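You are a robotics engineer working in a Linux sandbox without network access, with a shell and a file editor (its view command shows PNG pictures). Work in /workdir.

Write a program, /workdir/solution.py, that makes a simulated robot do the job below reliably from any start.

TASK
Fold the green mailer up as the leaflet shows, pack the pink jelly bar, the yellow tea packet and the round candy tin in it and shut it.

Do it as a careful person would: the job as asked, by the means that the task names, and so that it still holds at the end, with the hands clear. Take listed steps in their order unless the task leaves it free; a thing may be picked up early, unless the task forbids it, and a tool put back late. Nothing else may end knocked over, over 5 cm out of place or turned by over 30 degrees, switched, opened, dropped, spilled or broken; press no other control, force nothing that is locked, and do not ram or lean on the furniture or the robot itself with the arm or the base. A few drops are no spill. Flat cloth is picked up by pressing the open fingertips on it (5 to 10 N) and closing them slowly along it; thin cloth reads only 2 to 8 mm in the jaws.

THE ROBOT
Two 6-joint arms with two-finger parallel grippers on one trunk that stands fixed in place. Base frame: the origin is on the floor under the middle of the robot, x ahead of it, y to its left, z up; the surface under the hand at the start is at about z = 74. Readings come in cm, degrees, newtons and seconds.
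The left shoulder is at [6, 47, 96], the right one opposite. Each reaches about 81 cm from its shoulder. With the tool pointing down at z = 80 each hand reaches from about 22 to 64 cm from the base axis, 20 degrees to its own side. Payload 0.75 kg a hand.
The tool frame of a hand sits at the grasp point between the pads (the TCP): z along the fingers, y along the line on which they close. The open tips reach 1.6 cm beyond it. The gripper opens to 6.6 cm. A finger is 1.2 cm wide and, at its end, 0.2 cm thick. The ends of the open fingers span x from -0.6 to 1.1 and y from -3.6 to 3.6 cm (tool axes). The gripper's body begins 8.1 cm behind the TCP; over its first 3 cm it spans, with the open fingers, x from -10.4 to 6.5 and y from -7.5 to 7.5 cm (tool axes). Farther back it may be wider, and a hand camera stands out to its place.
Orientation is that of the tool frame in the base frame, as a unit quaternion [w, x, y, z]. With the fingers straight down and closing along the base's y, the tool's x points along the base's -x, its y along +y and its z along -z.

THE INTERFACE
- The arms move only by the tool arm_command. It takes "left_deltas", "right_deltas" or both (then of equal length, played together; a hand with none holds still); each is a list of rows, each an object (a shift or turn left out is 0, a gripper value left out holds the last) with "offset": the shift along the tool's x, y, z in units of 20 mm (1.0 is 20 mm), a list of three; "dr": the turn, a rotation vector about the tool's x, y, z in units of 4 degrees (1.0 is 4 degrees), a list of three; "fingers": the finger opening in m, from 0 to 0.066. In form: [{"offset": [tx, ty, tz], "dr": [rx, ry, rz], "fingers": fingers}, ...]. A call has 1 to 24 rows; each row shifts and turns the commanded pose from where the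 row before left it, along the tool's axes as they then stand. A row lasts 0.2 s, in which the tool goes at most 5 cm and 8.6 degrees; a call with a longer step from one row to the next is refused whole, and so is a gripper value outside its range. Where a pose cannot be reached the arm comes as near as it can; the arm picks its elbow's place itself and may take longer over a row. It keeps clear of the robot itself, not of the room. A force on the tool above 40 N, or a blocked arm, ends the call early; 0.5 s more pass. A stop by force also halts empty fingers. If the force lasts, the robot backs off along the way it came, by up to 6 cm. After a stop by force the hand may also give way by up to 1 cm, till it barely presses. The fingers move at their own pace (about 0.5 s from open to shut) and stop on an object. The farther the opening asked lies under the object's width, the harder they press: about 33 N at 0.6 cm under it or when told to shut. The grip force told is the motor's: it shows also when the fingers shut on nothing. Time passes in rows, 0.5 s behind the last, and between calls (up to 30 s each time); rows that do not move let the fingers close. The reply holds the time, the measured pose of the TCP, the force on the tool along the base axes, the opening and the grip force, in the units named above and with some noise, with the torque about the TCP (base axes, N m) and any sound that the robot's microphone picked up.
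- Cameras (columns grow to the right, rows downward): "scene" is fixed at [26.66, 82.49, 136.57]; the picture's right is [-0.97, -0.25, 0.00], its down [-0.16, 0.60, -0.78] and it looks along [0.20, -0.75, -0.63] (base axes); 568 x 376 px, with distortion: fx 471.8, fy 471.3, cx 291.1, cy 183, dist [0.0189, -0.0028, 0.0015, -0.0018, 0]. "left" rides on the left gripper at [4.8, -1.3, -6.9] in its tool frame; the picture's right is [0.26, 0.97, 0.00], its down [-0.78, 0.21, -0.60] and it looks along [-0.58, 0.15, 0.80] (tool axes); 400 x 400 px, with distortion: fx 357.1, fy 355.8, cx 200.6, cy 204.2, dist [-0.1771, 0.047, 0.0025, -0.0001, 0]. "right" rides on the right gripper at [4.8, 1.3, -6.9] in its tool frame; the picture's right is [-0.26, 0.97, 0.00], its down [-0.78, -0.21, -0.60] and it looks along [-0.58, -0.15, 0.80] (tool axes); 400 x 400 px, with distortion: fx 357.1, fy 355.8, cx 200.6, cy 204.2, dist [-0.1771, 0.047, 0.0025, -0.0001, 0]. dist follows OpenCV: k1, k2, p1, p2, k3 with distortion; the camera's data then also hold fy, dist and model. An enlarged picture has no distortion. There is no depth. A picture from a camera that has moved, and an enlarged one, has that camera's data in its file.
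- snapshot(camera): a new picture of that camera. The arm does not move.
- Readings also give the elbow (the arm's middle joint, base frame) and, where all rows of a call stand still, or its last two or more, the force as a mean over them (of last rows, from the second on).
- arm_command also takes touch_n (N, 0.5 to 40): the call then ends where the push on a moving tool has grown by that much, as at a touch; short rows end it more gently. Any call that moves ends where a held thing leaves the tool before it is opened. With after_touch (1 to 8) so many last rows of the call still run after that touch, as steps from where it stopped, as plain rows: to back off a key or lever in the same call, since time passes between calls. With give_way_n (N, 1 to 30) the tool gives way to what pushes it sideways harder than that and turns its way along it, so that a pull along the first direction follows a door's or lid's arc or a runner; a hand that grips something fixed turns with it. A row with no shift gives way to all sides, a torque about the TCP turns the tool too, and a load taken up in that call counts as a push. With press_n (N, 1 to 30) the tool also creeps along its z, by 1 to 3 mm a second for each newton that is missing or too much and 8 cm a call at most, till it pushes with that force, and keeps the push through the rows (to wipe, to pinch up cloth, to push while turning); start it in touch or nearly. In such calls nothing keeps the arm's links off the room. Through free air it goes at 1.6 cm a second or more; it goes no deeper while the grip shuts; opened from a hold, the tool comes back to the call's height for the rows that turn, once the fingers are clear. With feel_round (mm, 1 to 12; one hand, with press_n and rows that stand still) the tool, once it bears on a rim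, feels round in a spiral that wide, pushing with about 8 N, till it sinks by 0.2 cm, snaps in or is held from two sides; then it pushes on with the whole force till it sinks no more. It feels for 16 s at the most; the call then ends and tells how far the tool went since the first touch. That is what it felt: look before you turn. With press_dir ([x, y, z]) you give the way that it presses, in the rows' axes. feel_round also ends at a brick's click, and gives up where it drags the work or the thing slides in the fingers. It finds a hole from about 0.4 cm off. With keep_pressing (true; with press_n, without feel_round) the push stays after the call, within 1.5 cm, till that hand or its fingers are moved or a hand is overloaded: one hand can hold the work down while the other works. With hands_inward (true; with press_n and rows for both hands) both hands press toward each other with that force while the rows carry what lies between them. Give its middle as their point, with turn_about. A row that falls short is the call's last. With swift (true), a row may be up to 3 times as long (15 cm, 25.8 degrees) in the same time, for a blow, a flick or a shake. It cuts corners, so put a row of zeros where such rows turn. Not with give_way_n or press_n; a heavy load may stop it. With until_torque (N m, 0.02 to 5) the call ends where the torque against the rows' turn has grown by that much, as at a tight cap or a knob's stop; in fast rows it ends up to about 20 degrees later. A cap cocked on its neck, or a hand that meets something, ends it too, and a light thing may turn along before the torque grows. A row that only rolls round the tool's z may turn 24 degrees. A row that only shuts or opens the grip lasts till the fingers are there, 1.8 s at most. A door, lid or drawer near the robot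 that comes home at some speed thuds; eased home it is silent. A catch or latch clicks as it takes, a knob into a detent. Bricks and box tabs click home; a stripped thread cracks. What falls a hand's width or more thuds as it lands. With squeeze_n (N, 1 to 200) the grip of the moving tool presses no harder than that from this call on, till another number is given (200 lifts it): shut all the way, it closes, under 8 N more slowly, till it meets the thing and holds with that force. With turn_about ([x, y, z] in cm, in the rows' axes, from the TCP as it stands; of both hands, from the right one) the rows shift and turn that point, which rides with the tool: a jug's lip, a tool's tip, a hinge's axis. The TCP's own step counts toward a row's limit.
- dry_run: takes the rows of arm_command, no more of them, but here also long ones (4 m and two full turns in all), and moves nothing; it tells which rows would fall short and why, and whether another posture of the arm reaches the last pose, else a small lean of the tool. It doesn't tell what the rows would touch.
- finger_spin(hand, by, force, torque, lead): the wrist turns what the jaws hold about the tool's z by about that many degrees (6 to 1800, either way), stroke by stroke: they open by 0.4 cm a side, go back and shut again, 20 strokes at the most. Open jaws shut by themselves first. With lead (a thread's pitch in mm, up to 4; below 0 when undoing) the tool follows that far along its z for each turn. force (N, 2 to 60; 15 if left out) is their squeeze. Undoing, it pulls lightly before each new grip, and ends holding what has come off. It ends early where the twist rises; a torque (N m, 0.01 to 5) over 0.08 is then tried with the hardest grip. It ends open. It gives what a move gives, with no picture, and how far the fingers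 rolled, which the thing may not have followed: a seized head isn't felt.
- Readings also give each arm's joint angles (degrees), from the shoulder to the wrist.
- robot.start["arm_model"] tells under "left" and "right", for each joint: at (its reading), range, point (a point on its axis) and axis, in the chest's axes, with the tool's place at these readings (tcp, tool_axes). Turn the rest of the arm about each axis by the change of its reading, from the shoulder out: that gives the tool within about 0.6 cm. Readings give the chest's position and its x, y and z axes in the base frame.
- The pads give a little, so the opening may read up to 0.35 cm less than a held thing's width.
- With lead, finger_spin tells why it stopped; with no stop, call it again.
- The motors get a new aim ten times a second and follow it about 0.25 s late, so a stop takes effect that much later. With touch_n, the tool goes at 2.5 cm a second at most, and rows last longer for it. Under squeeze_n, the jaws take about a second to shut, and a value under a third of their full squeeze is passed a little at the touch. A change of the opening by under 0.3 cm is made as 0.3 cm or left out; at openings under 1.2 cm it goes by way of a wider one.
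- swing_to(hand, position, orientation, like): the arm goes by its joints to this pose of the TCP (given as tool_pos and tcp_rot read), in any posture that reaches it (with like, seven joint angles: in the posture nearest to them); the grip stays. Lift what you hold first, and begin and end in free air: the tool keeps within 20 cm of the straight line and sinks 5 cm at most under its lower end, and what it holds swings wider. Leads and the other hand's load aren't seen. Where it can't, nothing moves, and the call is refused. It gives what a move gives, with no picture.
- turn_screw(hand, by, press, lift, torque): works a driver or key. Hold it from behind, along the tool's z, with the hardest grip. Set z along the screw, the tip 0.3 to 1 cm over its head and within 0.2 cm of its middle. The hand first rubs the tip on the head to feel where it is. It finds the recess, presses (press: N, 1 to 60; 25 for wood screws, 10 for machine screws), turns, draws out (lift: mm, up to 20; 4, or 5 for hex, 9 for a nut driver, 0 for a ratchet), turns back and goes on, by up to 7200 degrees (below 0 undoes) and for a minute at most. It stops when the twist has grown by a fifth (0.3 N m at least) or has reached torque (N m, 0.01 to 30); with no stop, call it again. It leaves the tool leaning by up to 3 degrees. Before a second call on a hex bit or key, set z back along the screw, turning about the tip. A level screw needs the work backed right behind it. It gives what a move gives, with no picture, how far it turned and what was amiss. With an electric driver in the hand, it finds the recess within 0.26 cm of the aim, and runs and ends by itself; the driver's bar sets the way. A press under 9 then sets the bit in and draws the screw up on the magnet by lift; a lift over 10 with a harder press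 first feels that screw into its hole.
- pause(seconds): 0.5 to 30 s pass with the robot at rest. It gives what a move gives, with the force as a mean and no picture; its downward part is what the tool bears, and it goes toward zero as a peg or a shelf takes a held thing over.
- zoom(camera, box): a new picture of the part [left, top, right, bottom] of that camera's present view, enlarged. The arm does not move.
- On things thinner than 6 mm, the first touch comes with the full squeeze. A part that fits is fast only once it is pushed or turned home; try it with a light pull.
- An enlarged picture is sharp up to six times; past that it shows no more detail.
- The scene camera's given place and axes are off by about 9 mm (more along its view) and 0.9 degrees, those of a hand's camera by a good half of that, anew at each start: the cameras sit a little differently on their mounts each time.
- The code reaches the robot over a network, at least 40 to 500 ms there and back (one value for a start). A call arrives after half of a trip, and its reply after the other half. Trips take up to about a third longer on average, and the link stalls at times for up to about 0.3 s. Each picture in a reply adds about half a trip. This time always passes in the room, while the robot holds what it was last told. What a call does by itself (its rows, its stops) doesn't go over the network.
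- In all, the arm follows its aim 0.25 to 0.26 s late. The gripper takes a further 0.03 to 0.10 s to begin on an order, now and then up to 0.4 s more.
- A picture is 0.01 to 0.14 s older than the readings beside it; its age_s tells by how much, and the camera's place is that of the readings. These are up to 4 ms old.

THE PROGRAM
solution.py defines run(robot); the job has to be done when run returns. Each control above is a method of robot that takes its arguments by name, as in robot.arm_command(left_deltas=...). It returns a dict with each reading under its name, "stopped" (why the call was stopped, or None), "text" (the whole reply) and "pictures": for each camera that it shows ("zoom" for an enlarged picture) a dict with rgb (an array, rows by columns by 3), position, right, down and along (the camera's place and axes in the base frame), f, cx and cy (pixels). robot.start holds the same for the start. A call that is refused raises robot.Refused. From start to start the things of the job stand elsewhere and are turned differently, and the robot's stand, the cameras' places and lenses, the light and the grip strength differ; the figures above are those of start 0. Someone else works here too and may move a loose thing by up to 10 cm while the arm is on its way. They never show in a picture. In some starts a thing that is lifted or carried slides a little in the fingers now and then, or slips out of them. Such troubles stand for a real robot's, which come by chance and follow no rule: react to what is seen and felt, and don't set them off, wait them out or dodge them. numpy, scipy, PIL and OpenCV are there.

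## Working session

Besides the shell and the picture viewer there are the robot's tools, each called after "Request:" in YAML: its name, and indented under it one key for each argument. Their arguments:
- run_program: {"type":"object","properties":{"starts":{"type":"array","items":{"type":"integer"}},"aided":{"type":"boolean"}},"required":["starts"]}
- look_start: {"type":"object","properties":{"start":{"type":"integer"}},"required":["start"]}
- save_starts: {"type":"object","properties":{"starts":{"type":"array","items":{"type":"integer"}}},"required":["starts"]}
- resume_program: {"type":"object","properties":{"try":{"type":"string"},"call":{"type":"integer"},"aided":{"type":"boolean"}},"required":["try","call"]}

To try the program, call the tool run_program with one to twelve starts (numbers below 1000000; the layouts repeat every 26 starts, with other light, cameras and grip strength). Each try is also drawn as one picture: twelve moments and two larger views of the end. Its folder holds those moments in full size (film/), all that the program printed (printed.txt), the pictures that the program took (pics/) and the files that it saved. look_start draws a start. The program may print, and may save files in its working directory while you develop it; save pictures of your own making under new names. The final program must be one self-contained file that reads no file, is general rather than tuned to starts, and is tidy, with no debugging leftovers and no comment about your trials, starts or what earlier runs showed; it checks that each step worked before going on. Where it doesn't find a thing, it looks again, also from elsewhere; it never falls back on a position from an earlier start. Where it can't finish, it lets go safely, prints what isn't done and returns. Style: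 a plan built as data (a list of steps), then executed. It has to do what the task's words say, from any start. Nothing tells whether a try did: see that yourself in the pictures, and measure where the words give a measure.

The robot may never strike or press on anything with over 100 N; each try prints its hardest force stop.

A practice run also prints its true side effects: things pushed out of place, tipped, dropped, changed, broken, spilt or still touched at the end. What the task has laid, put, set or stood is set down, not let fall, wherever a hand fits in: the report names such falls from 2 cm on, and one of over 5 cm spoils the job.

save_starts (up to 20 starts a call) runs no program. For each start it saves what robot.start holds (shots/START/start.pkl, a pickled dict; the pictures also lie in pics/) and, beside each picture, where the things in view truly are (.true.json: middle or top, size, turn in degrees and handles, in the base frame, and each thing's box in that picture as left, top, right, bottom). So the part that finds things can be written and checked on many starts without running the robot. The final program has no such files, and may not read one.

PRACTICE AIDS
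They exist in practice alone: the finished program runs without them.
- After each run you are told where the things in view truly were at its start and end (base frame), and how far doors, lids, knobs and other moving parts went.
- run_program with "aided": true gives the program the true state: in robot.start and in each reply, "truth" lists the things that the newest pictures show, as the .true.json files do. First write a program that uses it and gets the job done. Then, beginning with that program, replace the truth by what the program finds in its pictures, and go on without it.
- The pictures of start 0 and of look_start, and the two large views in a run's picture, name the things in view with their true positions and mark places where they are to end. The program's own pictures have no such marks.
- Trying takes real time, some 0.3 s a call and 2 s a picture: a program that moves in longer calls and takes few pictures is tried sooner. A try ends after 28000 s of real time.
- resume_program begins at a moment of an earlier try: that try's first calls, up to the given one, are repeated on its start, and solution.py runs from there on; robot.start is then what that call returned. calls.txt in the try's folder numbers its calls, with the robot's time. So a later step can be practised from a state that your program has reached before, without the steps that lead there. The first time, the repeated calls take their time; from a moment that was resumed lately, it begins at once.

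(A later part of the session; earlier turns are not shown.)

Request:
run_program:
  starts: [161,162,163,164,165,166,167,168,169,170,171,172]

```text
start 161: the program ran to its end; ended at 959 s after 387 calls; force stops 0; side effects: none; picture: runs/090_start161/film.png
truly, at the start (base frame, cm): green mailer middle [33.8, 18.4, 74.1], turned -59.0 degrees; pink jelly bar middle [33.9, -19.0, 75.8], turned -167.0 degrees; green mailer inside top [34.1, 18.6, 74.3], turned -59.0 degrees; yellow tea packet middle [35.6, -26.4, 75.8], turned -167.0 degrees; round candy tin middle [32.1, -10.8, 75.8], turned -167.0 degrees; preserves board middle [33.8, -18.4, 74.4], turned -167.0 degrees; green mailer right inner wall middle [42.9, 3.3, 74.1], turned to -0.0 degrees (shut 90.0, open 0.0); green mailer front wall middle [26.9, 14.3, 74.1], turned to -0.0 degrees (shut 90.0, open 0.0); green mailer right wall top middle [41.3, 6.0, 74.1], turned to -0.0 degrees (shut 90.0, open 0.0); green mailer right front ear middle [32.3, 5.5, 74.1], turned to -0.0 degrees (shut 90.0, open 0.0); green mailer right outer wall middle [39.6, 8.8, 74.1], turned to -0.0 degrees (shut 90.0, open 0.0); green mailer back wall middle [40.7, 22.6, 74.1], turned to -0.0 degrees (shut 90.0, open 0.0); green mailer left front ear middle [21.7, 23.1, 74.1], turned to -0.0 degrees (shut 90.0, open 0.0); green mailer left outer wall middle [28.0, 28.0, 74.1], turned to -0.0 degrees (shut 90.0, open 0.0); green mailer right back ear middle [45.9, 13.7, 74.1], turned to 0.0 degrees (shut 90.0, open 0.0); green mailer left wall top middle [26.3, 30.8, 74.1], turned to -0.0 degrees (shut 90.0, open 0.0)
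truly, at the end (base frame, cm): preserves board middle [33.8, -18.4, 74.4], turned -167.0 degrees; green mailer right wall top middle [43.9, 1.2, 80.0], turned to 80.7 degrees (shut 90.0, open 0.0); green mailer right outer wall middle [44.1, 1.0, 77.1], turned to 89.6 degrees (shut 90.0, open 0.0); green mailer right inner wall middle [43.7, 1.5, 77.2], turned to 98.5 degrees (shut 90.0, open 0.0); green mailer left wall top middle [35.2, 14.7, 80.0], turned to 79.5 degrees (shut 90.0, open 0.0); green mailer front wall middle [35.2, 5.1, 77.0], turned to 89.2 degrees (shut 90.0, open 0.0); green mailer left outer wall middle [35.0, 15.0, 77.1], turned to 89.6 degrees (shut 90.0, open 0.0); green mailer left inner wall middle [35.4, 14.4, 77.3], turned to 99.7 degrees (shut 90.0, open 0.0); green mailer left lid wing middle [35.8, 14.0, 77.6], turned to 91.6 degrees (shut 90.0, open 0.0); green mailer lid middle [39.6, 8.0, 79.7], turned to 91.5 degrees (shut 90.0, open 0.0)
truly, parts that move: green mailer right inner wall turns from 90 (shut) to 0 (open) degrees: -0 at the start, -0 to 110.8 on the way, 98.5 at the end; green mailer front wall turns from 90 (shut) to 0 (open) degrees: -0 at the start, -0 to 135.5 on the way, 89.2 at the end; green mailer right wall top turns from 90 (shut) to 0 (open) degrees: -0 at the start, -0.6 to 99.2 on the way, 80.7 at the end; green mailer right front ear turns from 90 (shut) to 0 (open) degrees: -0 at the start, -1.5 to 167 on the way, 89.4 at the end; green mailer right outer wall turns from 90 (shut) to 0 (open) degrees: -0 at the start, -0.2 to 90.4 on the way, 89.6 at the end; green mailer back wall turns from 90 (shut) to 0 (open) degrees: -0 at the start, -0 to 155 on the way, 91.1 at the end; green mailer left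 front ear turns from 90 (shut) to 0 (open) degrees: -0 at the start, -1.5 to 169.2 on the way, 89.4 at the end; green mailer left outer wall turns from 90 (shut) to 0 (open) degrees: -0 at the start, -0.5 to 90.4 on the way, 89.6 at the end

start 162: the program ran to its end; ended at 1002 s after 386 calls; force stops 1, the hardest at 40 N; side effects: none; picture: runs/090_start162/film.png
truly, at the start (base frame, cm): green mailer middle [32.1, 3.1, 74.1], turned -98.0 degrees; pink jelly bar middle [38.9, -23.8, 75.8], turned -78.0 degrees; green mailer inside top [32.5, 3.0, 74.3], turned -98.0 degrees; yellow tea packet middle [46.3, -22.3, 75.8], turned -78.0 degrees; round candy tin middle [30.6, -25.5, 75.8], turned -78.0 degrees; preserves board middle [38.3, -24.0, 74.4], turned -78.0 degrees; green mailer back wall middle [40.1, 2.0, 74.1], turned to -0.0 degrees (shut 90.0, open 0.0); green mailer left outer wall middle [33.6, 14.2, 74.1], turned to -0.0 degrees (shut 90.0, open 0.0); green mailer left back ear middle [41.3, 12.1, 74.1], turned to 0.0 degrees (shut 90.0, open 0.0); green mailer front wall middle [24.2, 4.2, 74.1], turned to -0.0 degrees (shut 90.0, open 0.0); green mailer left wall top middle [34.1, 17.4, 74.1], turned to -0.0 degrees (shut 90.0, open 0.0); green mailer left front ear middle [25.7, 14.3, 74.1], turned to -0.0 degrees (shut 90.0, open 0.0); green mailer lid middle [47.9, 0.9, 74.1], turned to -0.0 degrees (shut 90.0, open 0.0); green mailer right back ear middle [38.5, -8.1, 74.1], turned to 0.0 degrees (shut 90.0, open 0.0); green mailer right outer wall middle [30.6, -8.1, 74.1], turned to -0.0 degrees (shut 90.0, open 0.0); green mailer left lid wing middle [49.2, 10.1, 74.1], turned to 0.0 degrees (shut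 90.0, open 0.0)
truly, at the end (base frame, cm): napkin middle [36.1, 62.0, 75.6], its own corners [[27.4, 66.1, 74.5], [38.9, 70.6, 74.6], [41.9, 55.7, 77.3], [34.6, 52.8, 74.4]], 37% lying open; preserves board middle [38.3, -24.0, 74.4], turned -78.0 degrees; green mailer right wall top middle [40.2, -5.5, 80.0], turned to 79.9 degrees (shut 90.0, open 0.0); green mailer right outer wall middle [40.3, -5.8, 77.1], turned to 89.6 degrees (shut 90.0, open 0.0); green mailer right inner wall middle [40.0, -5.2, 77.3], turned to 99.3 degrees (shut 90.0, open 0.0); green mailer right lid wing middle [39.8, -4.7, 77.6], turned to 92.3 degrees (shut 90.0, open 0.0); green mailer front wall middle [31.7, -1.0, 77.0], turned to 89.2 degrees (shut 90.0, open 0.0); green mailer tuck flap middle [32.0, -0.9, 76.9], turned to 88.2 degrees (shut 90.0, open 0.0); green mailer lid middle [36.3, 1.5, 79.7], turned to 91.4 degrees (shut 90.0, open 0.0); green mailer back wall middle [40.7, 4.0, 77.1], turned to 91.3 degrees (shut 90.0, open 0.0); green mailer left wall top middle [32.4, 8.5, 80.0], turned to 79.6 degrees (shut 90.0, open 0.0); green mailer left lid wing middle [32.9, 7.8, 77.6], turned to 92.4 degrees (shut 90.0, open 0.0); green mailer left inner wall middle [32.5, 8.2, 77.3], turned to 99.5 degrees (shut 90.0, open 0.0)
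truly, parts that move: green mailer back wall turns from 90 (shut) to 0 (open) degrees: -0 at the start, -0 to 157.7 on the way, 91.3 at the end; green mailer left outer wall turns from 90 (shut) to 0 (open) degrees: -0 at the start, -0.7 to 90.4 on the way, 89.6 at the end; green mailer left back ear turns from 90 (shut) to 0 (open) degrees: 0 at the start, -46.7 to 168 on the way, 89.5 at the end; green mailer front wall turns from 90 (shut) to 0 (open) degrees: -0 at the start, -0 to 137.9 on the way, 89.2 at the end; green mailer left wall top turns from 90 (shut) to 0 (open) degrees: -0 at the start, -0 to 99.3 on the way, 79.6 at the end; green mailer left front ear turns from 90 (shut) to 0 (open) degrees: -0 at the start, -7.2 to 168.2 on the way, 89.4 at the end; green mailer lid turns from 90 (shut) to 0 (open) degrees: -0 at the start, -32.7 to 91.4 on the way, 91.4 at the end; green mailer right back ear turns from 90 (shut) to 0 (open) degrees: 0 at the start, -59.9 to 167.2 on the way, 89.5 at the end

start 163: the program ran to its end; ended at 1046 s after 392 calls; force stops 0; side effects: none; picture: runs/090_start163/film.png
truly, at the start (base frame, cm): green mailer middle [38.7, 10.1, 74.1], turned -57.0 degrees; pink jelly bar middle [43.5, -21.8, 75.8], turned 93.0 degrees; green mailer inside top [39.1, 10.3, 74.3], turned -57.0 degrees; yellow tea packet middle [35.9, -22.2, 75.8], turned 93.0 degrees; round candy tin middle [51.8, -21.4, 75.8], turned 93.0 degrees; preserves board middle [44.1, -21.8, 74.4], turned 93.0 degrees; green mailer right front ear middle [37.7, -2.8, 74.1], turned to -0.0 degrees (shut 90.0, open 0.0); green mailer right inner wall middle [48.3, -4.7, 74.1], turned to -0.0 degrees (shut 90.0, open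 0.0); green mailer front wall middle [32.0, 5.7, 74.1], turned to -0.0 degrees (shut 90.0, open 0.0); green mailer right wall top middle [46.6, -2.1, 74.1], turned to -0.0 degrees (shut 90.0, open 0.0); green mailer left front ear middle [26.5, 14.4, 74.1], turned to -0.0 degrees (shut 90.0, open 0.0); green mailer right outer wall middle [44.9, 0.7, 74.1], turned to -0.0 degrees (shut 90.0, open 0.0); green mailer left outer wall middle [32.6, 19.5, 74.1], turned to -0.0 degrees (shut 90.0, open 0.0); green mailer left wall top middle [30.9, 22.3, 74.1], turned to -0.0 degrees (shut 90.0, open 0.0); green mailer left inner wall middle [29.1, 24.9, 74.1], turned to -0.0 degrees (shut 90.0, open 0.0); green mailer back wall middle [45.5, 14.5, 74.1], turned to -0.0 degrees (shut 90.0, open 0.0)
truly, at the end (base frame, cm): preserves board middle [44.0, -21.8, 74.4], turned 93.0 degrees; green mailer right wall top middle [41.5, -1.9, 80.0], turned to 81.4 degrees (shut 90.0, open 0.0); green mailer right outer wall middle [41.6, -2.2, 77.1], turned to 89.6 degrees (shut 90.0, open 0.0); green mailer right inner wall middle [41.3, -1.6, 77.2], turned to 97.9 degrees (shut 90.0, open 0.0); green mailer front wall middle [33.0, 2.5, 77.0], turned to 89.3 degrees (shut 90.0, open 0.0); green mailer lid middle [37.5, 5.1, 79.7], turned to 91.5 degrees (shut 90.0, open 0.0); green mailer left wall top middle [33.5, 12.0, 80.0], turned to 79.5 degrees (shut 90.0, open 0.0)
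truly, parts that move: green mailer right front ear turns from 90 (shut) to 0 (open) degrees: -0 at the start, -8.8 to 171.4 on the way, 89.5 at the end; green mailer right inner wall turns from 90 (shut) to 0 (open) degrees: -0 at the start, -0.1 to 111.3 on the way, 97.9 at the end; green mailer front wall turns from 90 (shut) to 0 (open) degrees: -0 at the start, -0 to 139.8 on the way, 89.3 at the end; green mailer right wall top turns from 90 (shut) to 0 (open) degrees: -0 at the start, -0.7 to 99 on the way, 81.4 at the end; green mailer left front ear turns from 90 (shut) to 0 (open) degrees: -0 at the start, -8.8 to 170.3 on the way, 89.5 at the end; green mailer right outer wall turns from 90 (shut) to 0 (open) degrees: -0 at the start, -0.8 to 90.5 on the way, 89.6 at the end; green mailer left outer wall turns from 90 (shut) to 0 (open) degrees: -0 at the start, -0.1 to 90.4 on the way, 89.6 at the end; green mailer left wall top turns from 90 (shut) to 0 (open) degrees: -0 at the start, -0.2 to 99.4 on the way, 79.5 at the end

start 164: the program ran to its end; ended at 1020 s after 422 calls; force stops 0; side effects: none; picture: runs/090_start164/film.png
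truly, at the start (base frame, cm): green mailer middle [39.0, 9.5, 74.1], turned -73.0 degrees; pink jelly bar middle [44.4, -27.5, 75.8], turned -73.0 degrees; green mailer inside top [39.4, 9.6, 74.3], turned -73.0 degrees; yellow tea packet middle [51.7, -25.3, 75.8], turned -73.0 degrees; round candy tin middle [36.3, -29.9, 75.8], turned -73.0 degrees; preserves board middle [43.8, -27.7, 74.4], turned -73.0 degrees; green mailer front wall middle [31.4, 7.1, 74.1], turned to -0.0 degrees (shut 90.0, open 0.0); green mailer right front ear middle [34.6, -2.6, 74.1], turned to -0.0 degrees (shut 90.0, open 0.0); green mailer right outer wall middle [42.4, -1.2, 74.1], turned to -0.0 degrees (shut 90.0, open 0.0); green mailer left front ear middle [28.4, 16.9, 74.1], turned to -0.0 degrees (shut 90.0, open 0.0); green mailer back wall middle [46.7, 11.9, 74.1], turned to -0.0 degrees (shut 90.0, open 0.0); green mailer left outer wall middle [35.7, 20.2, 74.1], turned to -0.0 degrees (shut 90.0, open 0.0); green mailer right wall top middle [43.4, -4.3, 74.1], turned to -0.0 degrees (shut 90.0, open 0.0); green mailer right back ear middle [49.7, 2.1, 74.1], turned to 0.0 degrees (shut 90.0, open 0.0); green mailer left wall top middle [34.7, 23.3, 74.1], turned to -0.0 degrees (shut 90.0, open 0.0); green mailer left back ear middle [43.5, 21.6, 74.1], turned to 0.0 degrees (shut 90.0, open 0.0)
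truly, at the end (base frame, cm): napkin middle [41.1, 62.0, 75.6], its own corners [[32.4, 66.1, 74.5], [43.9, 70.6, 74.6], [46.9, 55.7, 77.3], [39.6, 52.8, 74.4]], 37% lying open; preserves board middle [43.8, -27.7, 74.4], turned -73.0 degrees; green mailer right wall top middle [42.0, -2.1, 80.0], turned to 80.4 degrees (shut 90.0, open 0.0); green mailer right outer wall middle [42.1, -2.4, 77.1], turned to 89.6 degrees (shut 90.0, open 0.0); green mailer right inner wall middle [41.8, -1.8, 77.2], turned to 98.8 degrees (shut 90.0, open 0.0); green mailer front wall middle [33.5, 2.3, 77.0], turned to 89.2 degrees (shut 90.0, open 0.0); green mailer lid middle [38.1, 4.9, 79.7], turned to 91.5 degrees (shut 90.0, open 0.0); green mailer left wall top middle [34.1, 11.8, 80.0], turned to 79.3 degrees (shut 90.0, open 0.0)
truly, parts that move: green mailer front wall turns from 90 (shut) to 0 (open) degrees: -0 at the start, -0 to 139.4 on the way, 89.2 at the end; green mailer right front ear turns from 90 (shut) to 0 (open) degrees: -0 at the start, -7.8 to 166.3 on the way, 89.4 at the end; green mailer right outer wall turns from 90 (shut) to 0 (open) degrees: -0 at the start, -0.3 to 90.4 on the way, 89.6 at the end; green mailer left front ear turns from 90 (shut) to 0 (open) degrees: -0 at the start, -7.8 to 172 on the way, 89.4 at the end; green mailer back wall turns from 90 (shut) to 0 (open) degrees: -0 at the start, -0 to 149.4 on the way, 91.2 at the end; green mailer left outer wall turns from 90 (shut) to 0 (open) degrees: -0 at the start, -1.9 to 90.4 on the way, 89.6 at the end; green mailer right wall top turns from 90 (shut) to 0 (open) degrees: -0 at the start, -0.8 to 98.5 on the way, 80.4 at the end; green mailer right back ear turns from 90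 (shut) to 0 (open) degrees: 0 at the start, -29.1 to 167.4 on the way, 89.5 at the end

start 165: the program ran to its end; ended at 1099 s after 486 calls; force stops 1, the hardest at 40 N; side effects: none; picture: runs/090_start165/film.png
truly, at the start (base frame, cm): green mailer middle [32.5, 19.3, 74.1], turned -84.0 degrees; pink jelly bar middle [39.1, -17.3, 75.8], turned 88.0 degrees; green mailer inside top [32.9, 19.4, 74.3], turned -84.0 degrees; yellow tea packet middle [31.5, -17.0, 75.8], turned 88.0 degrees; round candy tin middle [47.5, -17.7, 75.8], turned 88.0 degrees; preserves board middle [39.7, -17.4, 74.4], turned 88.0 degrees; green mailer right inner wall middle [34.2, 1.8, 74.1], turned to -0.0 degrees (shut 90.0, open 0.0); green mailer front wall middle [24.5, 18.6, 74.1], turned to -0.0 degrees (shut 90.0, open 0.0); green mailer right outer wall middle [33.5, 8.1, 74.1], turned to -0.0 degrees (shut 90.0, open 0.0); green mailer right front ear middle [25.6, 8.4, 74.1], turned to -0.0 degrees (shut 90.0, open 0.0); green mailer back wall middle [40.5, 20.1, 74.1], turned to -0.0 degrees (shut 90.0, open 0.0); green mailer right wall top middle [33.9, 4.9, 74.1], turned to -0.0 degrees (shut 90.0, open 0.0); green mailer right back ear middle [41.3, 9.9, 74.1], turned to 0.0 degrees (shut 90.0, open 0.0); green mailer left outer wall middle [31.4, 30.5, 74.1], turned to -0.0 degrees (shut 90.0, open 0.0); green mailer left front ear middle [23.6, 28.8, 74.1], turned to -0.0 degrees (shut 90.0, open 0.0); green mailer left back ear middle [39.4, 30.3, 74.1], turned to 0.0 degrees (shut 90.0, open 0.0)
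truly, at the end (base frame, cm): green mailer middle [37.5, 4.4, 74.1], turned -59.0 degrees; preserves board middle [39.7, -17.4, 74.4], turned 88.0 degrees; napkin middle [36.1, 72.0, 75.6], its own corners [[27.4, 76.1, 74.5], [38.9, 80.6, 74.6], [41.9, 65.7, 77.3], [34.6, 62.8, 74.4]], 37% lying open; green mailer right wall top middle [41.6, -2.4, 80.0], turned to 81.5 degrees (shut 90.0, open 0.0); green mailer right outer wall middle [41.7, -2.7, 77.1], turned to 89.6 degrees (shut 90.0, open 0.0); green mailer right inner wall middle [41.4, -2.1, 77.2], turned to 97.7 degrees (shut 90.0, open 0.0); green mailer right lid wing middle [41.2, -1.6, 77.6], turned to 92.3 degrees (shut 90.0, open 0.0); green mailer front wall middle [33.0, 1.8, 77.0], turned to 89.3 degrees (shut 90.0, open 0.0); green mailer lid middle [37.5, 4.5, 79.7], turned to 91.5 degrees (shut 90.0, open 0.0)
truly, parts that move: green mailer right inner wall turns from 90 (shut) to 0 (open) degrees: -0 at the start, -0 to 108.3 on the way, 97.7 at the end; green mailer front wall turns from 90 (shut) to 0 (open) degrees: -0 at the start, -0 to 139.3 on the way, 89.3 at the end; green mailer right outer wall turns from 90 (shut) to 0 (open) degrees: -0 at the start, -0.8 to 90.5 on the way, 89.6 at the end; green mailer right front ear turns from 90 (shut) to 0 (open) degrees: -0 at the start, -7.3 to 168.4 on the way, 89.4 at the end; green mailer back wall turns from 90 (shut) to 0 (open) degrees: -0 at the start, -0 to 153.5 on the way, 91.2 at the end; green mailer right wall top turns from 90 (shut) to 0 (open) degrees: -0 at the start, -0.7 to 99 on the way, 81.5 at the end; green mailer right back ear turns from 90 (shut) to 0 (open) degrees: 0 at the start, -48.1 to 169.5 on the way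, 89.5 at the end; green mailer left outer wall turns from 90 (shut) to 0 (open) degrees: -0 at the start, -0.1 to 90.4 on the way, 89.6 at the end

start 166: the program ran to its end; ended at 1746 s after 705 calls; force stops 1, the hardest at 40 N; side effects: none; picture: runs/090_start166/film.png
truly, at the start (base frame, cm): green mailer middle [30.9, 19.2, 74.1], turned -100.0 degrees; pink jelly bar middle [37.1, -17.4, 75.8], turned -93.0 degrees; green mailer inside top [31.3, 19.1, 74.3], turned -100.0 degrees; yellow tea packet middle [44.7, -17.8, 75.8], turned -93.0 degrees; round candy tin middle [28.7, -17.1, 75.8], turned -93.0 degrees; preserves board middle [36.5, -17.4, 74.4], turned -93.0 degrees; green mailer right outer wall middle [28.9, 8.1, 74.1], turned to -0.0 degrees (shut 90.0, open 0.0); green mailer right front ear middle [21.3, 10.5, 74.1], turned to -0.0 degrees (shut 90.0, open 0.0); green mailer right inner wall middle [27.7, 1.8, 74.1], turned to -0.0 degrees (shut 90.0, open 0.0); green mailer right wall top middle [28.3, 4.9, 74.1], turned to -0.0 degrees (shut 90.0, open 0.0); green mailer front wall middle [23.0, 20.6, 74.1], turned to -0.0 degrees (shut 90.0, open 0.0); green mailer right back ear middle [36.9, 7.7, 74.1], turned to 0.0 degrees (shut 90.0, open 0.0); green mailer back wall middle [38.8, 17.7, 74.1], turned to -0.0 degrees (shut 90.0, open 0.0); green mailer left front ear middle [25.0, 30.7, 74.1], turned to -0.0 degrees (shut 90.0, open 0.0); green mailer left outer wall middle [32.9, 30.3, 74.1], turned to -0.0 degrees (shut 90.0, open 0.0); green mailer right lid wing middle [45.0, 7.2, 74.1], turned to 0.0 degrees (shut 90.0, open 0.0)
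truly, at the end (base frame, cm): green mailer middle [52.5, -0.4, 74.1], turned -87.0 degrees; pink jelly bar middle [52.9, 2.9, 75.2], turned 1.0 degrees; green mailer inside top [52.9, -0.4, 74.3], turned -87.0 degrees; yellow tea packet middle [52.7, -2.4, 75.2], turned -179.0 degrees; round candy tin middle [53.0, 0.3, 77.0], turned 67.0 degrees; preserves board middle [36.5, -17.4, 74.4], turned -93.0 degrees; green mailer right front ear middle [50.0, -8.5, 77.0], turned to 89.5 degrees (shut 90.0, open 0.0); green mailer right wall top middle [52.9, -8.4, 80.0], turned to 76.1 degrees (shut 90.0, open 0.0); green mailer right lid wing middle [55.7, -7.3, 84.9], turned to 91.3 degrees (shut 90.0, open 0.0); green mailer right outer wall middle [53.0, -8.7, 77.1], turned to 89.7 degrees (shut 90.0, open 0.0); green mailer right inner wall middle [52.9, -8.0, 77.3], turned to 103.0 degrees (shut 90.0, open 0.0); green mailer tuck flap middle [55.7, -0.2, 91.8], turned to 39.5 degrees (shut 90.0, open 0.0); green mailer front wall middle [47.3, -0.7, 77.0], turned to 88.8 degrees (shut 90.0, open 0.0); green mailer right back ear middle [55.8, -8.2, 76.9], turned to 89.5 degrees (shut 90.0, open 0.0); green mailer lid middle [57.4, -0.1, 84.9], turned to 0.4 degrees (shut 90.0, open 0.0)
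truly, parts that move: green mailer right outer wall turns from 90 (shut) to 0 (open) degrees: -0 at the start, -0.6 to 90.4 on the way, 89.7 at the end; green mailer right front ear turns from 90 (shut) to 0 (open) degrees: -0 at the start, -6.5 to 170 on the way, 89.5 at the end; green mailer right inner wall turns from 90 (shut) to 0 (open) degrees: -0 at the start, -0.1 to 111.4 on the way, 103 at the end; green mailer right wall top turns from 90 (shut) to 0 (open) degrees: -0 at the start, -0.6 to 99.2 on the way, 76.1 at the end; green mailer front wall turns from 90 (shut) to 0 (open) degrees: -0 at the start, -0 to 137.1 on the way, 88.8 at the end; green mailer right back ear turns from 90 (shut) to 0 (open) degrees: 0 at the start, -55.7 to 168.2 on the way, 89.5 at the end; green mailer back wall turns from 90 (shut) to 0 (open) degrees: -0 at the start, -0 to 156.3 on the way, 90.8 at the end; green mailer left front ear turns from 90 (shut) to 0 (open) degrees: -0 at the start, -6.5 to 167.6 on the way, 87.4 at the end
Stopped: the left hand has no grip on the mailer. Not done: shut the lid.

start 167: the program ran to its end; ended at 977 s after 390 calls; force stops 0; side effects: none; picture: runs/090_start167/film.png
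truly, at the start (base frame, cm): green mailer middle [36.6, 8.9, 74.1], turned -84.0 degrees; pink jelly bar middle [42.1, -27.7, 75.8], turned -12.0 degrees; green mailer inside top [37.0, 9.0, 74.3], turned -84.0 degrees; yellow tea packet middle [43.6, -20.3, 75.8], turned -12.0 degrees; round candy tin middle [40.4, -35.9, 75.8], turned -12.0 degrees; preserves board middle [42.0, -28.3, 74.4], turned -12.0 degrees; green mailer front wall middle [28.6, 8.1, 74.1], turned to -0.0 degrees (shut 90.0, open 0.0); green mailer right outer wall middle [37.7, -2.3, 74.1], turned to -0.0 degrees (shut 90.0, open 0.0); green mailer right front ear middle [29.8, -2.1, 74.1], turned to -0.0 degrees (shut 90.0, open 0.0); green mailer right inner wall middle [38.4, -8.6, 74.1], turned to -0.0 degrees (shut 90.0, open 0.0); green mailer back wall middle [44.6, 9.7, 74.1], turned to -0.0 degrees (shut 90.0, open 0.0); green mailer right wall top middle [38.0, -5.5, 74.1], turned to -0.0 degrees (shut 90.0, open 0.0); green mailer right back ear middle [45.5, -0.5, 74.1], turned to 0.0 degrees (shut 90.0, open 0.0); green mailer left outer wall middle [35.5, 20.1, 74.1], turned to -0.0 degrees (shut 90.0, open 0.0); green mailer left front ear middle [27.7, 18.3, 74.1], turned to -0.0 degrees (shut 90.0, open 0.0); green mailer left back ear middle [43.5, 19.9, 74.1], turned to 0.0 degrees (shut 90.0, open 0.0)
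truly, at the end (base frame, cm): napkin middle [41.1, 62.0, 75.6], its own corners [[32.4, 66.1, 74.5], [43.9, 70.6, 74.6], [46.9, 55.7, 77.3], [39.6, 52.8, 74.4]], 37% lying open; preserves board middle [42.0, -28.3, 74.4], turned -12.0 degrees; green mailer right wall top middle [41.1, -2.3, 80.0], turned to 79.1 degrees (shut 90.0, open 0.0); green mailer right outer wall middle [41.3, -2.6, 77.1], turned to 89.6 degrees (shut 90.0, open 0.0); green mailer right inner wall middle [41.0, -2.0, 77.3], turned to 100.1 degrees (shut 90.0, open 0.0); green mailer front wall middle [32.7, 2.2, 77.0], turned to 89.2 degrees (shut 90.0, open 0.0); green mailer lid middle [37.3, 4.7, 79.7], turned to 91.4 degrees (shut 90.0, open 0.0); green mailer left wall top middle [33.4, 11.8, 80.0], turned to 80.2 degrees (shut 90.0, open 0.0)
truly, parts that move: green mailer front wall turns from 90 (shut) to 0 (open) degrees: -0 at the start, -0 to 135.2 on the way, 89.2 at the end; green mailer right outer wall turns from 90 (shut) to 0 (open) degrees: -0 at the start, -0.8 to 90.4 on the way, 89.6 at the end; green mailer right front ear turns from 90 (shut) to 0 (open) degrees: -0 at the start, -1.3 to 169.8 on the way, 89.5 at the end; green mailer right inner wall turns from 90 (shut) to 0 (open) degrees: -0 at the start, -0 to 111.2 on the way, 100.1 at the end; green mailer back wall turns from 90 (shut) to 0 (open) degrees: -0 at the start, -0 to 155 on the way, 91.3 at the end; green mailer right wall top turns from 90 (shut) to 0 (open) degrees: -0 at the start, -0.7 to 99 on the way, 79.1 at the end; green mailer right back ear turns from 90 (shut) to 0 (open) degrees: 0 at the start, -50.8 to 167 on the way, 89.5 at the end; green mailer left outer wall turns from 90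 (shut) to 0 (open) degrees: -0 at the start, -0.1 to 90.4 on the way, 89.6 at the end

start 168: the program ran to its end; ended at 969 s after 398 calls; force stops 0; side effects: none; picture: runs/090_start168/film.png
truly, at the start (base frame, cm): green mailer middle [32.1, 24.5, 74.1], turned -94.0 degrees; pink jelly bar middle [38.0, -12.9, 75.8], turned -115.0 degrees; green mailer inside top [32.5, 24.5, 74.3], turned -94.0 degrees; yellow tea packet middle [45.0, -16.0, 75.8], turned -115.0 degrees; round candy tin middle [30.4, -9.3, 75.8], turned -115.0 degrees; green mailer back wall middle [40.1, 23.9, 74.1], turned to -0.0 degrees (shut 90.0, open 0.0); green mailer right back ear middle [39.2, 13.7, 74.1], turned to 0.0 degrees (shut 90.0, open 0.0); green mailer right outer wall middle [31.2, 13.3, 74.1], turned to -0.0 degrees (shut 90.0, open 0.0); green mailer right wall top middle [31.0, 10.0, 74.1], turned to -0.0 degrees (shut 90.0, open 0.0); green mailer lid middle [48.0, 23.3, 74.1], turned to -0.0 degrees (shut 90.0, open 0.0); green mailer right lid wing middle [47.3, 14.0, 74.1], turned to 0.0 degrees (shut 90.0, open 0.0); preserves board middle [37.5, -12.6, 74.4], turned -115.0 degrees; green mailer front wall middle [24.1, 25.1, 74.1], turned to -0.0 degrees (shut 90.0, open 0.0); green mailer right front ear middle [23.4, 14.9, 74.1], turned to -0.0 degrees (shut 90.0, open 0.0); green mailer right inner wall middle [30.7, 6.9, 74.1], turned to -0.0 degrees (shut 90.0, open 0.0); green mailer left back ear middle [40.7, 34.1, 74.1], turned to 0.0 degrees (shut 90.0, open 0.0)
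truly, at the end (base frame, cm): preserves board middle [37.5, -12.6, 74.4], turned -115.0 degrees; green mailer left wall top middle [36.0, 16.8, 80.0], turned to 79.5 degrees (shut 90.0, open 0.0); green mailer left outer wall middle [35.9, 17.1, 77.1], turned to 89.6 degrees (shut 90.0, open 0.0); green mailer right wall top middle [44.0, 2.8, 80.0], turned to 79.9 degrees (shut 90.0, open 0.0); green mailer left inner wall middle [36.2, 16.5, 77.3], turned to 99.7 degrees (shut 90.0, open 0.0); green mailer left lid wing middle [36.6, 16.0, 77.6], turned to 92.7 degrees (shut 90.0, open 0.0); green mailer right outer wall middle [44.1, 2.5, 77.1], turned to 89.6 degrees (shut 90.0, open 0.0); green mailer right inner wall middle [43.8, 3.2, 77.3], turned to 99.3 degrees (shut 90.0, open 0.0); green mailer front wall middle [35.5, 7.2, 77.0], turned to 89.2 degrees (shut 90.0, open 0.0)
truly, parts that move: green mailer back wall turns from 90 (shut) to 0 (open) degrees: -0 at the start, -0 to 153.3 on the way, 91.3 at the end; green mailer right back ear turns from 90 (shut) to 0 (open) degrees: 0 at the start, -47.7 to 164.2 on the way, 89.5 at the end; green mailer right outer wall turns from 90 (shut) to 0 (open) degrees: -0 at the start, -0.7 to 90.4 on the way, 89.6 at the end; green mailer right wall top turns from 90 (shut) to 0 (open) degrees: -0 at the start, -0.5 to 99 on the way, 79.9 at the end; green mailer lid turns from 90 (shut) to 0 (open) degrees: -0 at the start, -33.9 to 91.4 on the way, 91.4 at the end; green mailer right lid wing turns from 90 (shut) to 0 (open) degrees: 0 at the start, -7 to 172 on the way, 92.7 at the end; green mailer front wall turns from 90 (shut) to 0 (open) degrees: -0 at the start, -0 to 139 on the way, 89.2 at the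 end; green mailer right front ear turns from 90 (shut) to 0 (open) degrees: -0 at the start, -6.9 to 167.4 on the way, 89.4 at the end

start 169: the program ran to its end; ended at 1006 s after 413 calls; force stops 0; side effects: none; picture: runs/090_start169/film.png
truly, at the start (base frame, cm): green mailer middle [33.6, 23.8, 74.1], turned -129.0 degrees; pink jelly bar middle [37.5, -11.3, 75.8], turned -63.0 degrees; green mailer inside top [33.9, 23.6, 74.3], turned -129.0 degrees; yellow tea packet middle [44.3, -7.9, 75.8], turned -63.0 degrees; round candy tin middle [30.0, -15.0, 75.8], turned -63.0 degrees; preserves board middle [36.9, -11.6, 74.4], turned -63.0 degrees; green mailer back wall middle [39.9, 18.8, 74.1], turned to -0.0 degrees (shut 90.0, open 0.0); green mailer right back ear middle [33.3, 10.9, 74.1], turned to 0.0 degrees (shut 90.0, open 0.0); green mailer lid middle [46.0, 13.8, 74.1], turned to -0.0 degrees (shut 90.0, open 0.0); green mailer right outer wall middle [26.5, 15.1, 74.1], turned to -0.0 degrees (shut 90.0, open 0.0); green mailer left back ear middle [46.2, 26.8, 74.1], turned to 0.0 degrees (shut 90.0, open 0.0); green mailer right lid wing middle [40.2, 6.6, 74.1], turned to 0.0 degrees (shut 90.0, open 0.0); green mailer front wall middle [27.4, 28.9, 74.1], turned to -0.0 degrees (shut 90.0, open 0.0); green mailer left outer wall middle [40.7, 32.6, 74.1], turned to -0.0 degrees (shut 90.0, open 0.0); green mailer right wall top middle [24.5, 12.6, 74.1], turned to -0.0 degrees (shut 90.0, open 0.0); green mailer left lid wing middle [51.9, 21.0, 74.1], turned to 0.0 degrees (shut 90.0, open 0.0)
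truly, at the end (base frame, cm): preserves board middle [36.9, -11.5, 74.4], turned -64.0 degrees; napkin middle [36.1, 77.0, 75.6], its own corners [[27.4, 81.1, 74.5], [38.9, 85.6, 74.6], [41.9, 70.7, 77.3], [34.6, 67.8, 74.4]], 37% lying open; green mailer left wall top middle [35.0, 19.9, 80.0], turned to 79.4 degrees (shut 90.0, open 0.0); green mailer left outer wall middle [34.9, 20.2, 77.1], turned to 89.6 degrees (shut 90.0, open 0.0); green mailer left inner wall middle [35.2, 19.5, 77.3], turned to 99.7 degrees (shut 90.0, open 0.0); green mailer left lid wing middle [35.5, 19.1, 77.6], turned to 92.7 degrees (shut 90.0, open 0.0); green mailer right wall top middle [41.8, 5.3, 80.0], turned to 81.5 degrees (shut 90.0, open 0.0); green mailer right outer wall middle [41.9, 5.0, 77.1], turned to 89.6 degrees (shut 90.0, open 0.0); green mailer right inner wall middle [41.6, 5.6, 77.2], turned to 97.7 degrees (shut 90.0, open 0.0)
truly, parts that move: green mailer back wall turns from 90 (shut) to 0 (open) degrees: -0 at the start, -0 to 153.1 on the way, 91.2 at the end; green mailer right back ear turns from 90 (shut) to 0 (open) degrees: 0 at the start, -46.7 to 165 on the way, 89.5 at the end; green mailer lid turns from 90 (shut) to 0 (open) degrees: -0 at the start, -35 to 91.4 on the way, 91.3 at the end; green mailer right outer wall turns from 90 (shut) to 0 (open) degrees: -0 at the start, -0.4 to 90.5 on the way, 89.6 at the end; green mailer left back ear turns from 90 (shut) to 0 (open) degrees: 0 at the start, -25 to 168.7 on the way, 89.5 at the end; green mailer right lid wing turns from 90 (shut) to 0 (open) degrees: 0 at the start, -11.3 to 172 on the way, 92.7 at the end; green mailer front wall turns from 90 (shut) to 0 (open) degrees: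 -0 at the start, -0 to 134.6 on the way, 89.2 at the end; green mailer left outer wall turns from 90 (shut) to 0 (open) degrees: -0 at the start, -0.9 to 90.4 on the way, 89.6 at the end

start 170: the program ran to its end; ended at 959 s after 367 calls; force stops 0; side effects: none; picture: runs/090_start170/film.png
truly, at the start (base frame, cm): green mailer middle [36.7, 11.2, 74.1], turned -81.0 degrees; pink jelly bar middle [44.5, -26.6, 75.8], turned 71.0 degrees; green mailer inside top [37.1, 11.3, 74.3], turned -81.0 degrees; yellow tea packet middle [37.4, -24.0, 75.8], turned 71.0 degrees; round candy tin middle [52.5, -29.4, 75.8], turned 71.0 degrees; preserves board middle [45.1, -26.8, 74.4], turned 71.0 degrees; green mailer front wall middle [28.7, 9.9, 74.1], turned to -0.0 degrees (shut 90.0, open 0.0); green mailer right front ear middle [30.5, -0.1, 74.1], turned to -0.0 degrees (shut 90.0, open 0.0); green mailer right outer wall middle [38.5, 0.1, 74.1], turned to -0.0 degrees (shut 90.0, open 0.0); green mailer left front ear middle [27.2, 20.1, 74.1], turned to -0.0 degrees (shut 90.0, open 0.0); green mailer right wall top middle [39.0, -3.1, 74.1], turned to -0.0 degrees (shut 90.0, open 0.0); green mailer right inner wall middle [39.5, -6.2, 74.1], turned to -0.0 degrees (shut 90.0, open 0.0); green mailer left outer wall middle [34.8, 22.3, 74.1], turned to -0.0 degrees (shut 90.0, open 0.0); green mailer back wall middle [44.6, 12.5, 74.1], turned to -0.0 degrees (shut 90.0, open 0.0); green mailer right back ear middle [46.1, 2.4, 74.1], turned to 0.0 degrees (shut 90.0, open 0.0); green mailer left wall top middle [34.3, 25.5, 74.1], turned to -0.0 degrees (shut 90.0, open 0.0)
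truly, at the end (base frame, cm): preserves board middle [45.1, -26.8, 74.4], turned 71.0 degrees; green mailer right wall top middle [39.4, -5.8, 80.0], turned to 80.9 degrees (shut 90.0, open 0.0); green mailer right outer wall middle [39.6, -6.1, 77.1], turned to 89.6 degrees (shut 90.0, open 0.0); green mailer right inner wall middle [39.3, -5.4, 77.2], turned to 98.3 degrees (shut 90.0, open 0.0); green mailer front wall middle [31.0, -1.4, 77.0], turned to 89.2 degrees (shut 90.0, open 0.0); green mailer lid middle [35.5, 1.2, 79.7], turned to 91.4 degrees (shut 90.0, open 0.0); green mailer back wall middle [39.9, 3.7, 77.1], turned to 91.3 degrees (shut 90.0, open 0.0); green mailer left wall top middle [31.5, 8.1, 80.0], turned to 78.9 degrees (shut 90.0, open 0.0); green mailer left lid wing middle [32.0, 7.4, 77.6], turned to 93.1 degrees (shut 90.0, open 0.0); green mailer left inner wall middle [31.7, 7.8, 77.3], turned to 100.3 degrees (shut 90.0, open 0.0)
truly, parts that move: green mailer front wall turns from 90 (shut) to 0 (open) degrees: -0 at the start, -0 to 128.6 on the way, 89.2 at the end; green mailer right front ear turns from 90 (shut) to 0 (open) degrees: -0 at the start, -0 to 172 on the way, 89.5 at the end; green mailer right outer wall turns from 90 (shut) to 0 (open) degrees: -0 at the start, -0.6 to 90.4 on the way, 89.6 at the end; green mailer left front ear turns from 90 (shut) to 0 (open) degrees: -0 at the start, -0 to 170.4 on the way, 89.5 at the end; green mailer right wall top turns from 90 (shut) to 0 (open) degrees: -0 at the start, -0.6 to 99.1 on the way, 80.9 at the end; green mailer right inner wall turns from 90 (shut) to 0 (open) degrees: -0 at the start, -0 to 109.4 on the way, 98.3 at the end; green mailer left outer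 wall turns from 90 (shut) to 0 (open) degrees: -0 at the start, -0 to 90.4 on the way, 89.6 at the end; green mailer back wall turns from 90 (shut) to 0 (open) degrees: -0 at the start, -0 to 154 on the way, 91.3 at the end

start 171: the program ran to its end; ended at 1175 s after 496 calls; force stops 1, the hardest at 40 N; side effects: none; picture: runs/090_start171/film.png
truly, at the start (base frame, cm): green mailer middle [30.5, 4.7, 74.1], turned -100.0 degrees; pink jelly bar middle [36.6, -24.5, 75.8], turned -90.0 degrees; green mailer inside top [30.9, 4.6, 74.3], turned -100.0 degrees; yellow tea packet middle [44.2, -24.5, 75.8], turned -90.0 degrees; green mailer back wall middle [38.4, 3.3, 74.1], turned to -0.0 degrees (shut 90.0, open 0.0); green mailer right back ear middle [36.5, -6.8, 74.1], turned to 0.0 degrees (shut 90.0, open 0.0); preserves board middle [36.0, -24.5, 74.4], turned -90.0 degrees; green mailer lid middle [46.2, 1.9, 74.1], turned to -0.0 degrees (shut 90.0, open 0.0); green mailer left back ear middle [40.1, 13.4, 74.1], turned to 0.0 degrees (shut 90.0, open 0.0); green mailer right outer wall middle [28.5, -6.4, 74.1], turned to -0.0 degrees (shut 90.0, open 0.0); green mailer left outer wall middle [32.4, 15.8, 74.1], turned to -0.0 degrees (shut 90.0, open 0.0); green mailer front wall middle [22.6, 6.1, 74.1], turned to -0.0 degrees (shut 90.0, open 0.0); green mailer right lid wing middle [44.6, -7.3, 74.1], turned to 0.0 degrees (shut 90.0, open 0.0); green mailer right wall top middle [28.0, -9.6, 74.1], turned to -0.0 degrees (shut 90.0, open 0.0); green mailer left lid wing middle [47.8, 11.1, 74.1], turned to 0.0 degrees (shut 90.0, open 0.0); green mailer left wall top middle [33.0, 18.9, 74.1], turned to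 -0.0 degrees (shut 90.0, open 0.0)
truly, at the end (base frame, cm): napkin middle [36.1, 62.0, 75.6], its own corners [[27.4, 66.1, 74.5], [38.9, 70.6, 74.6], [41.9, 55.7, 77.3], [34.6, 52.8, 74.4]], 37% lying open; preserves board middle [36.0, -24.5, 74.4], turned -90.0 degrees; green mailer right wall top middle [40.8, -3.7, 80.0], turned to 80.0 degrees (shut 90.0, open 0.0); green mailer right outer wall middle [40.9, -4.0, 77.1], turned to 89.6 degrees (shut 90.0, open 0.0); green mailer right inner wall middle [40.6, -3.4, 77.3], turned to 99.2 degrees (shut 90.0, open 0.0); green mailer front wall middle [32.3, 0.6, 77.0], turned to 89.2 degrees (shut 90.0, open 0.0); green mailer lid middle [36.8, 3.2, 79.7], turned to 91.5 degrees (shut 90.0, open 0.0); green mailer back wall middle [41.2, 5.8, 77.1], turned to 91.1 degrees (shut 90.0, open 0.0)
truly, parts that move: green mailer back wall turns from 90 (shut) to 0 (open) degrees: -0 at the start, -2.1 to 157.9 on the way, 91.1 at the end; green mailer right back ear turns from 90 (shut) to 0 (open) degrees: 0 at the start, -60.6 to 168.6 on the way, 89.5 at the end; green mailer lid turns from 90 (shut) to 0 (open) degrees: -0 at the start, -34.1 to 91.5 on the way, 91.5 at the end; green mailer left back ear turns from 90 (shut) to 0 (open) degrees: 0 at the start, -29.7 to 165.5 on the way, 89.5 at the end; green mailer right outer wall turns from 90 (shut) to 0 (open) degrees: -0 at the start, -0.6 to 90.4 on the way, 89.6 at the end; green mailer left outer wall turns from 90 (shut) to 0 (open) degrees: -0 at the start, -0 to 90.4 on the way, 89.6 at the end; green mailer front wall turns from 90 (shut) to 0 (open) degrees: -0 at the start, -0 to 134.4 on the way, 89.2 at the end; green mailer right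 lid wing turns from 90 (shut) to 0 (open) degrees: 0 at the start, -6.2 to 172 on the way, 91.2 at the end

start 172: the program ran to its end; ended at 1224 s after 476 calls; force stops 0; side effects: none; picture: runs/090_start172/film.png
truly, at the start (base frame, cm): green mailer middle [27.4, 8.4, 74.1], turned -60.0 degrees; pink jelly bar middle [36.2, -24.4, 75.8], turned -82.0 degrees; green mailer inside top [27.7, 8.6, 74.3], turned -60.0 degrees; yellow tea packet middle [43.7, -23.4, 75.8], turned -82.0 degrees; round candy tin middle [27.9, -25.5, 75.8], turned -82.0 degrees; preserves board middle [35.6, -24.5, 74.4], turned -82.0 degrees; green mailer right outer wall middle [32.9, -1.3, 74.1], turned to -0.0 degrees (shut 90.0, open 0.0); green mailer right front ear middle [25.6, -4.4, 74.1], turned to -0.0 degrees (shut 90.0, open 0.0); green mailer front wall middle [20.4, 4.5, 74.1], turned to -0.0 degrees (shut 90.0, open 0.0); green mailer right wall top middle [34.5, -4.1, 74.1], turned to -0.0 degrees (shut 90.0, open 0.0); green mailer right back ear middle [39.3, 3.5, 74.1], turned to 0.0 degrees (shut 90.0, open 0.0); green mailer back wall middle [34.4, 12.4, 74.1], turned to -0.0 degrees (shut 90.0, open 0.0); green mailer right inner wall middle [36.1, -6.9, 74.1], turned to -0.0 degrees (shut 90.0, open 0.0); green mailer left outer wall middle [21.8, 18.2, 74.1], turned to -0.0 degrees (shut 90.0, open 0.0); green mailer right lid wing middle [45.8, 8.3, 74.1], turned to 0.0 degrees (shut 90.0, open 0.0); green mailer lid middle [41.2, 16.3, 74.1], turned to -0.0 degrees (shut 90.0, open 0.0)
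truly, at the end (base frame, cm): napkin middle [36.1, 62.0, 75.6], its own corners [[27.4, 66.1, 74.5], [38.9, 70.6, 74.6], [41.9, 55.7, 77.3], [34.6, 52.8, 74.4]], 37% lying open; preserves board middle [35.6, -24.5, 74.4], turned -82.0 degrees; green mailer right wall top middle [40.8, -5.9, 80.0], turned to 79.7 degrees (shut 90.0, open 0.0); green mailer right outer wall middle [40.9, -6.2, 77.1], turned to 89.6 degrees (shut 90.0, open 0.0); green mailer right inner wall middle [40.6, -5.6, 77.3], turned to 99.5 degrees (shut 90.0, open 0.0); green mailer right lid wing middle [40.4, -5.1, 77.6], turned to 92.6 degrees (shut 90.0, open 0.0); green mailer front wall middle [32.3, -1.4, 77.0], turned to 89.2 degrees (shut 90.0, open 0.0); green mailer tuck flap middle [32.6, -1.3, 76.9], turned to 88.1 degrees (shut 90.0, open 0.0); green mailer lid middle [36.9, 1.1, 79.7], turned to 91.5 degrees (shut 90.0, open 0.0); green mailer back wall middle [41.3, 3.6, 77.1], turned to 91.2 degrees (shut 90.0, open 0.0); green mailer left wall top middle [32.9, 8.1, 80.0], turned to 79.9 degrees (shut 90.0, open 0.0); green mailer left lid wing middle [33.5, 7.4, 77.6], turned to 92.5 degrees (shut 90.0, open 0.0); green mailer left inner wall middle [33.1, 7.8, 77.3], turned to 99.3 degrees (shut 90.0, open 0.0)
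truly, parts that move: green mailer right outer wall turns from 90 (shut) to 0 (open) degrees: -0 at the start, -0.8 to 90.4 on the way, 89.6 at the end; green mailer right front ear turns from 90 (shut) to 0 (open) degrees: -0 at the start, -8.9 to 168.7 on the way, 89.4 at the end; green mailer front wall turns from 90 (shut) to 0 (open) degrees: -0 at the start, -0 to 140.1 on the way, 89.2 at the end; green mailer right wall top turns from 90 (shut) to 0 (open) degrees: -0 at the start, -0.7 to 99 on the way, 79.7 at the end; green mailer right back ear turns from 90 (shut) to 0 (open) degrees: 0 at the start, -53.2 to 168 on the way, 89.5 at the end; green mailer back wall turns from 90 (shut) to 0 (open) degrees: -0 at the start, -0 to 155.9 on the way, 91.2 at the end; green mailer right inner wall turns from 90 (shut) to 0 (open) degrees: -0 at the start, -0 to 111 on the way, 99.5 at the end; green mailer left outer wall turns from 90 (shut) to 0 (open) degrees: -0 at the start, -0 to 90.4 on the way, 89.6 at the end
```

```bash
cd /workdir && python t_end.py 090; ls runs/090_start166 | head -20; cat runs/090_start166/printed.txt; ls runs/090_start166/pics | wc -l
```

```text
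calls.txt
film
film.png
pics
printed.txt
solution.py
Stopped: the left hand has no grip on the mailer. Not done: shut the lid.
424
```

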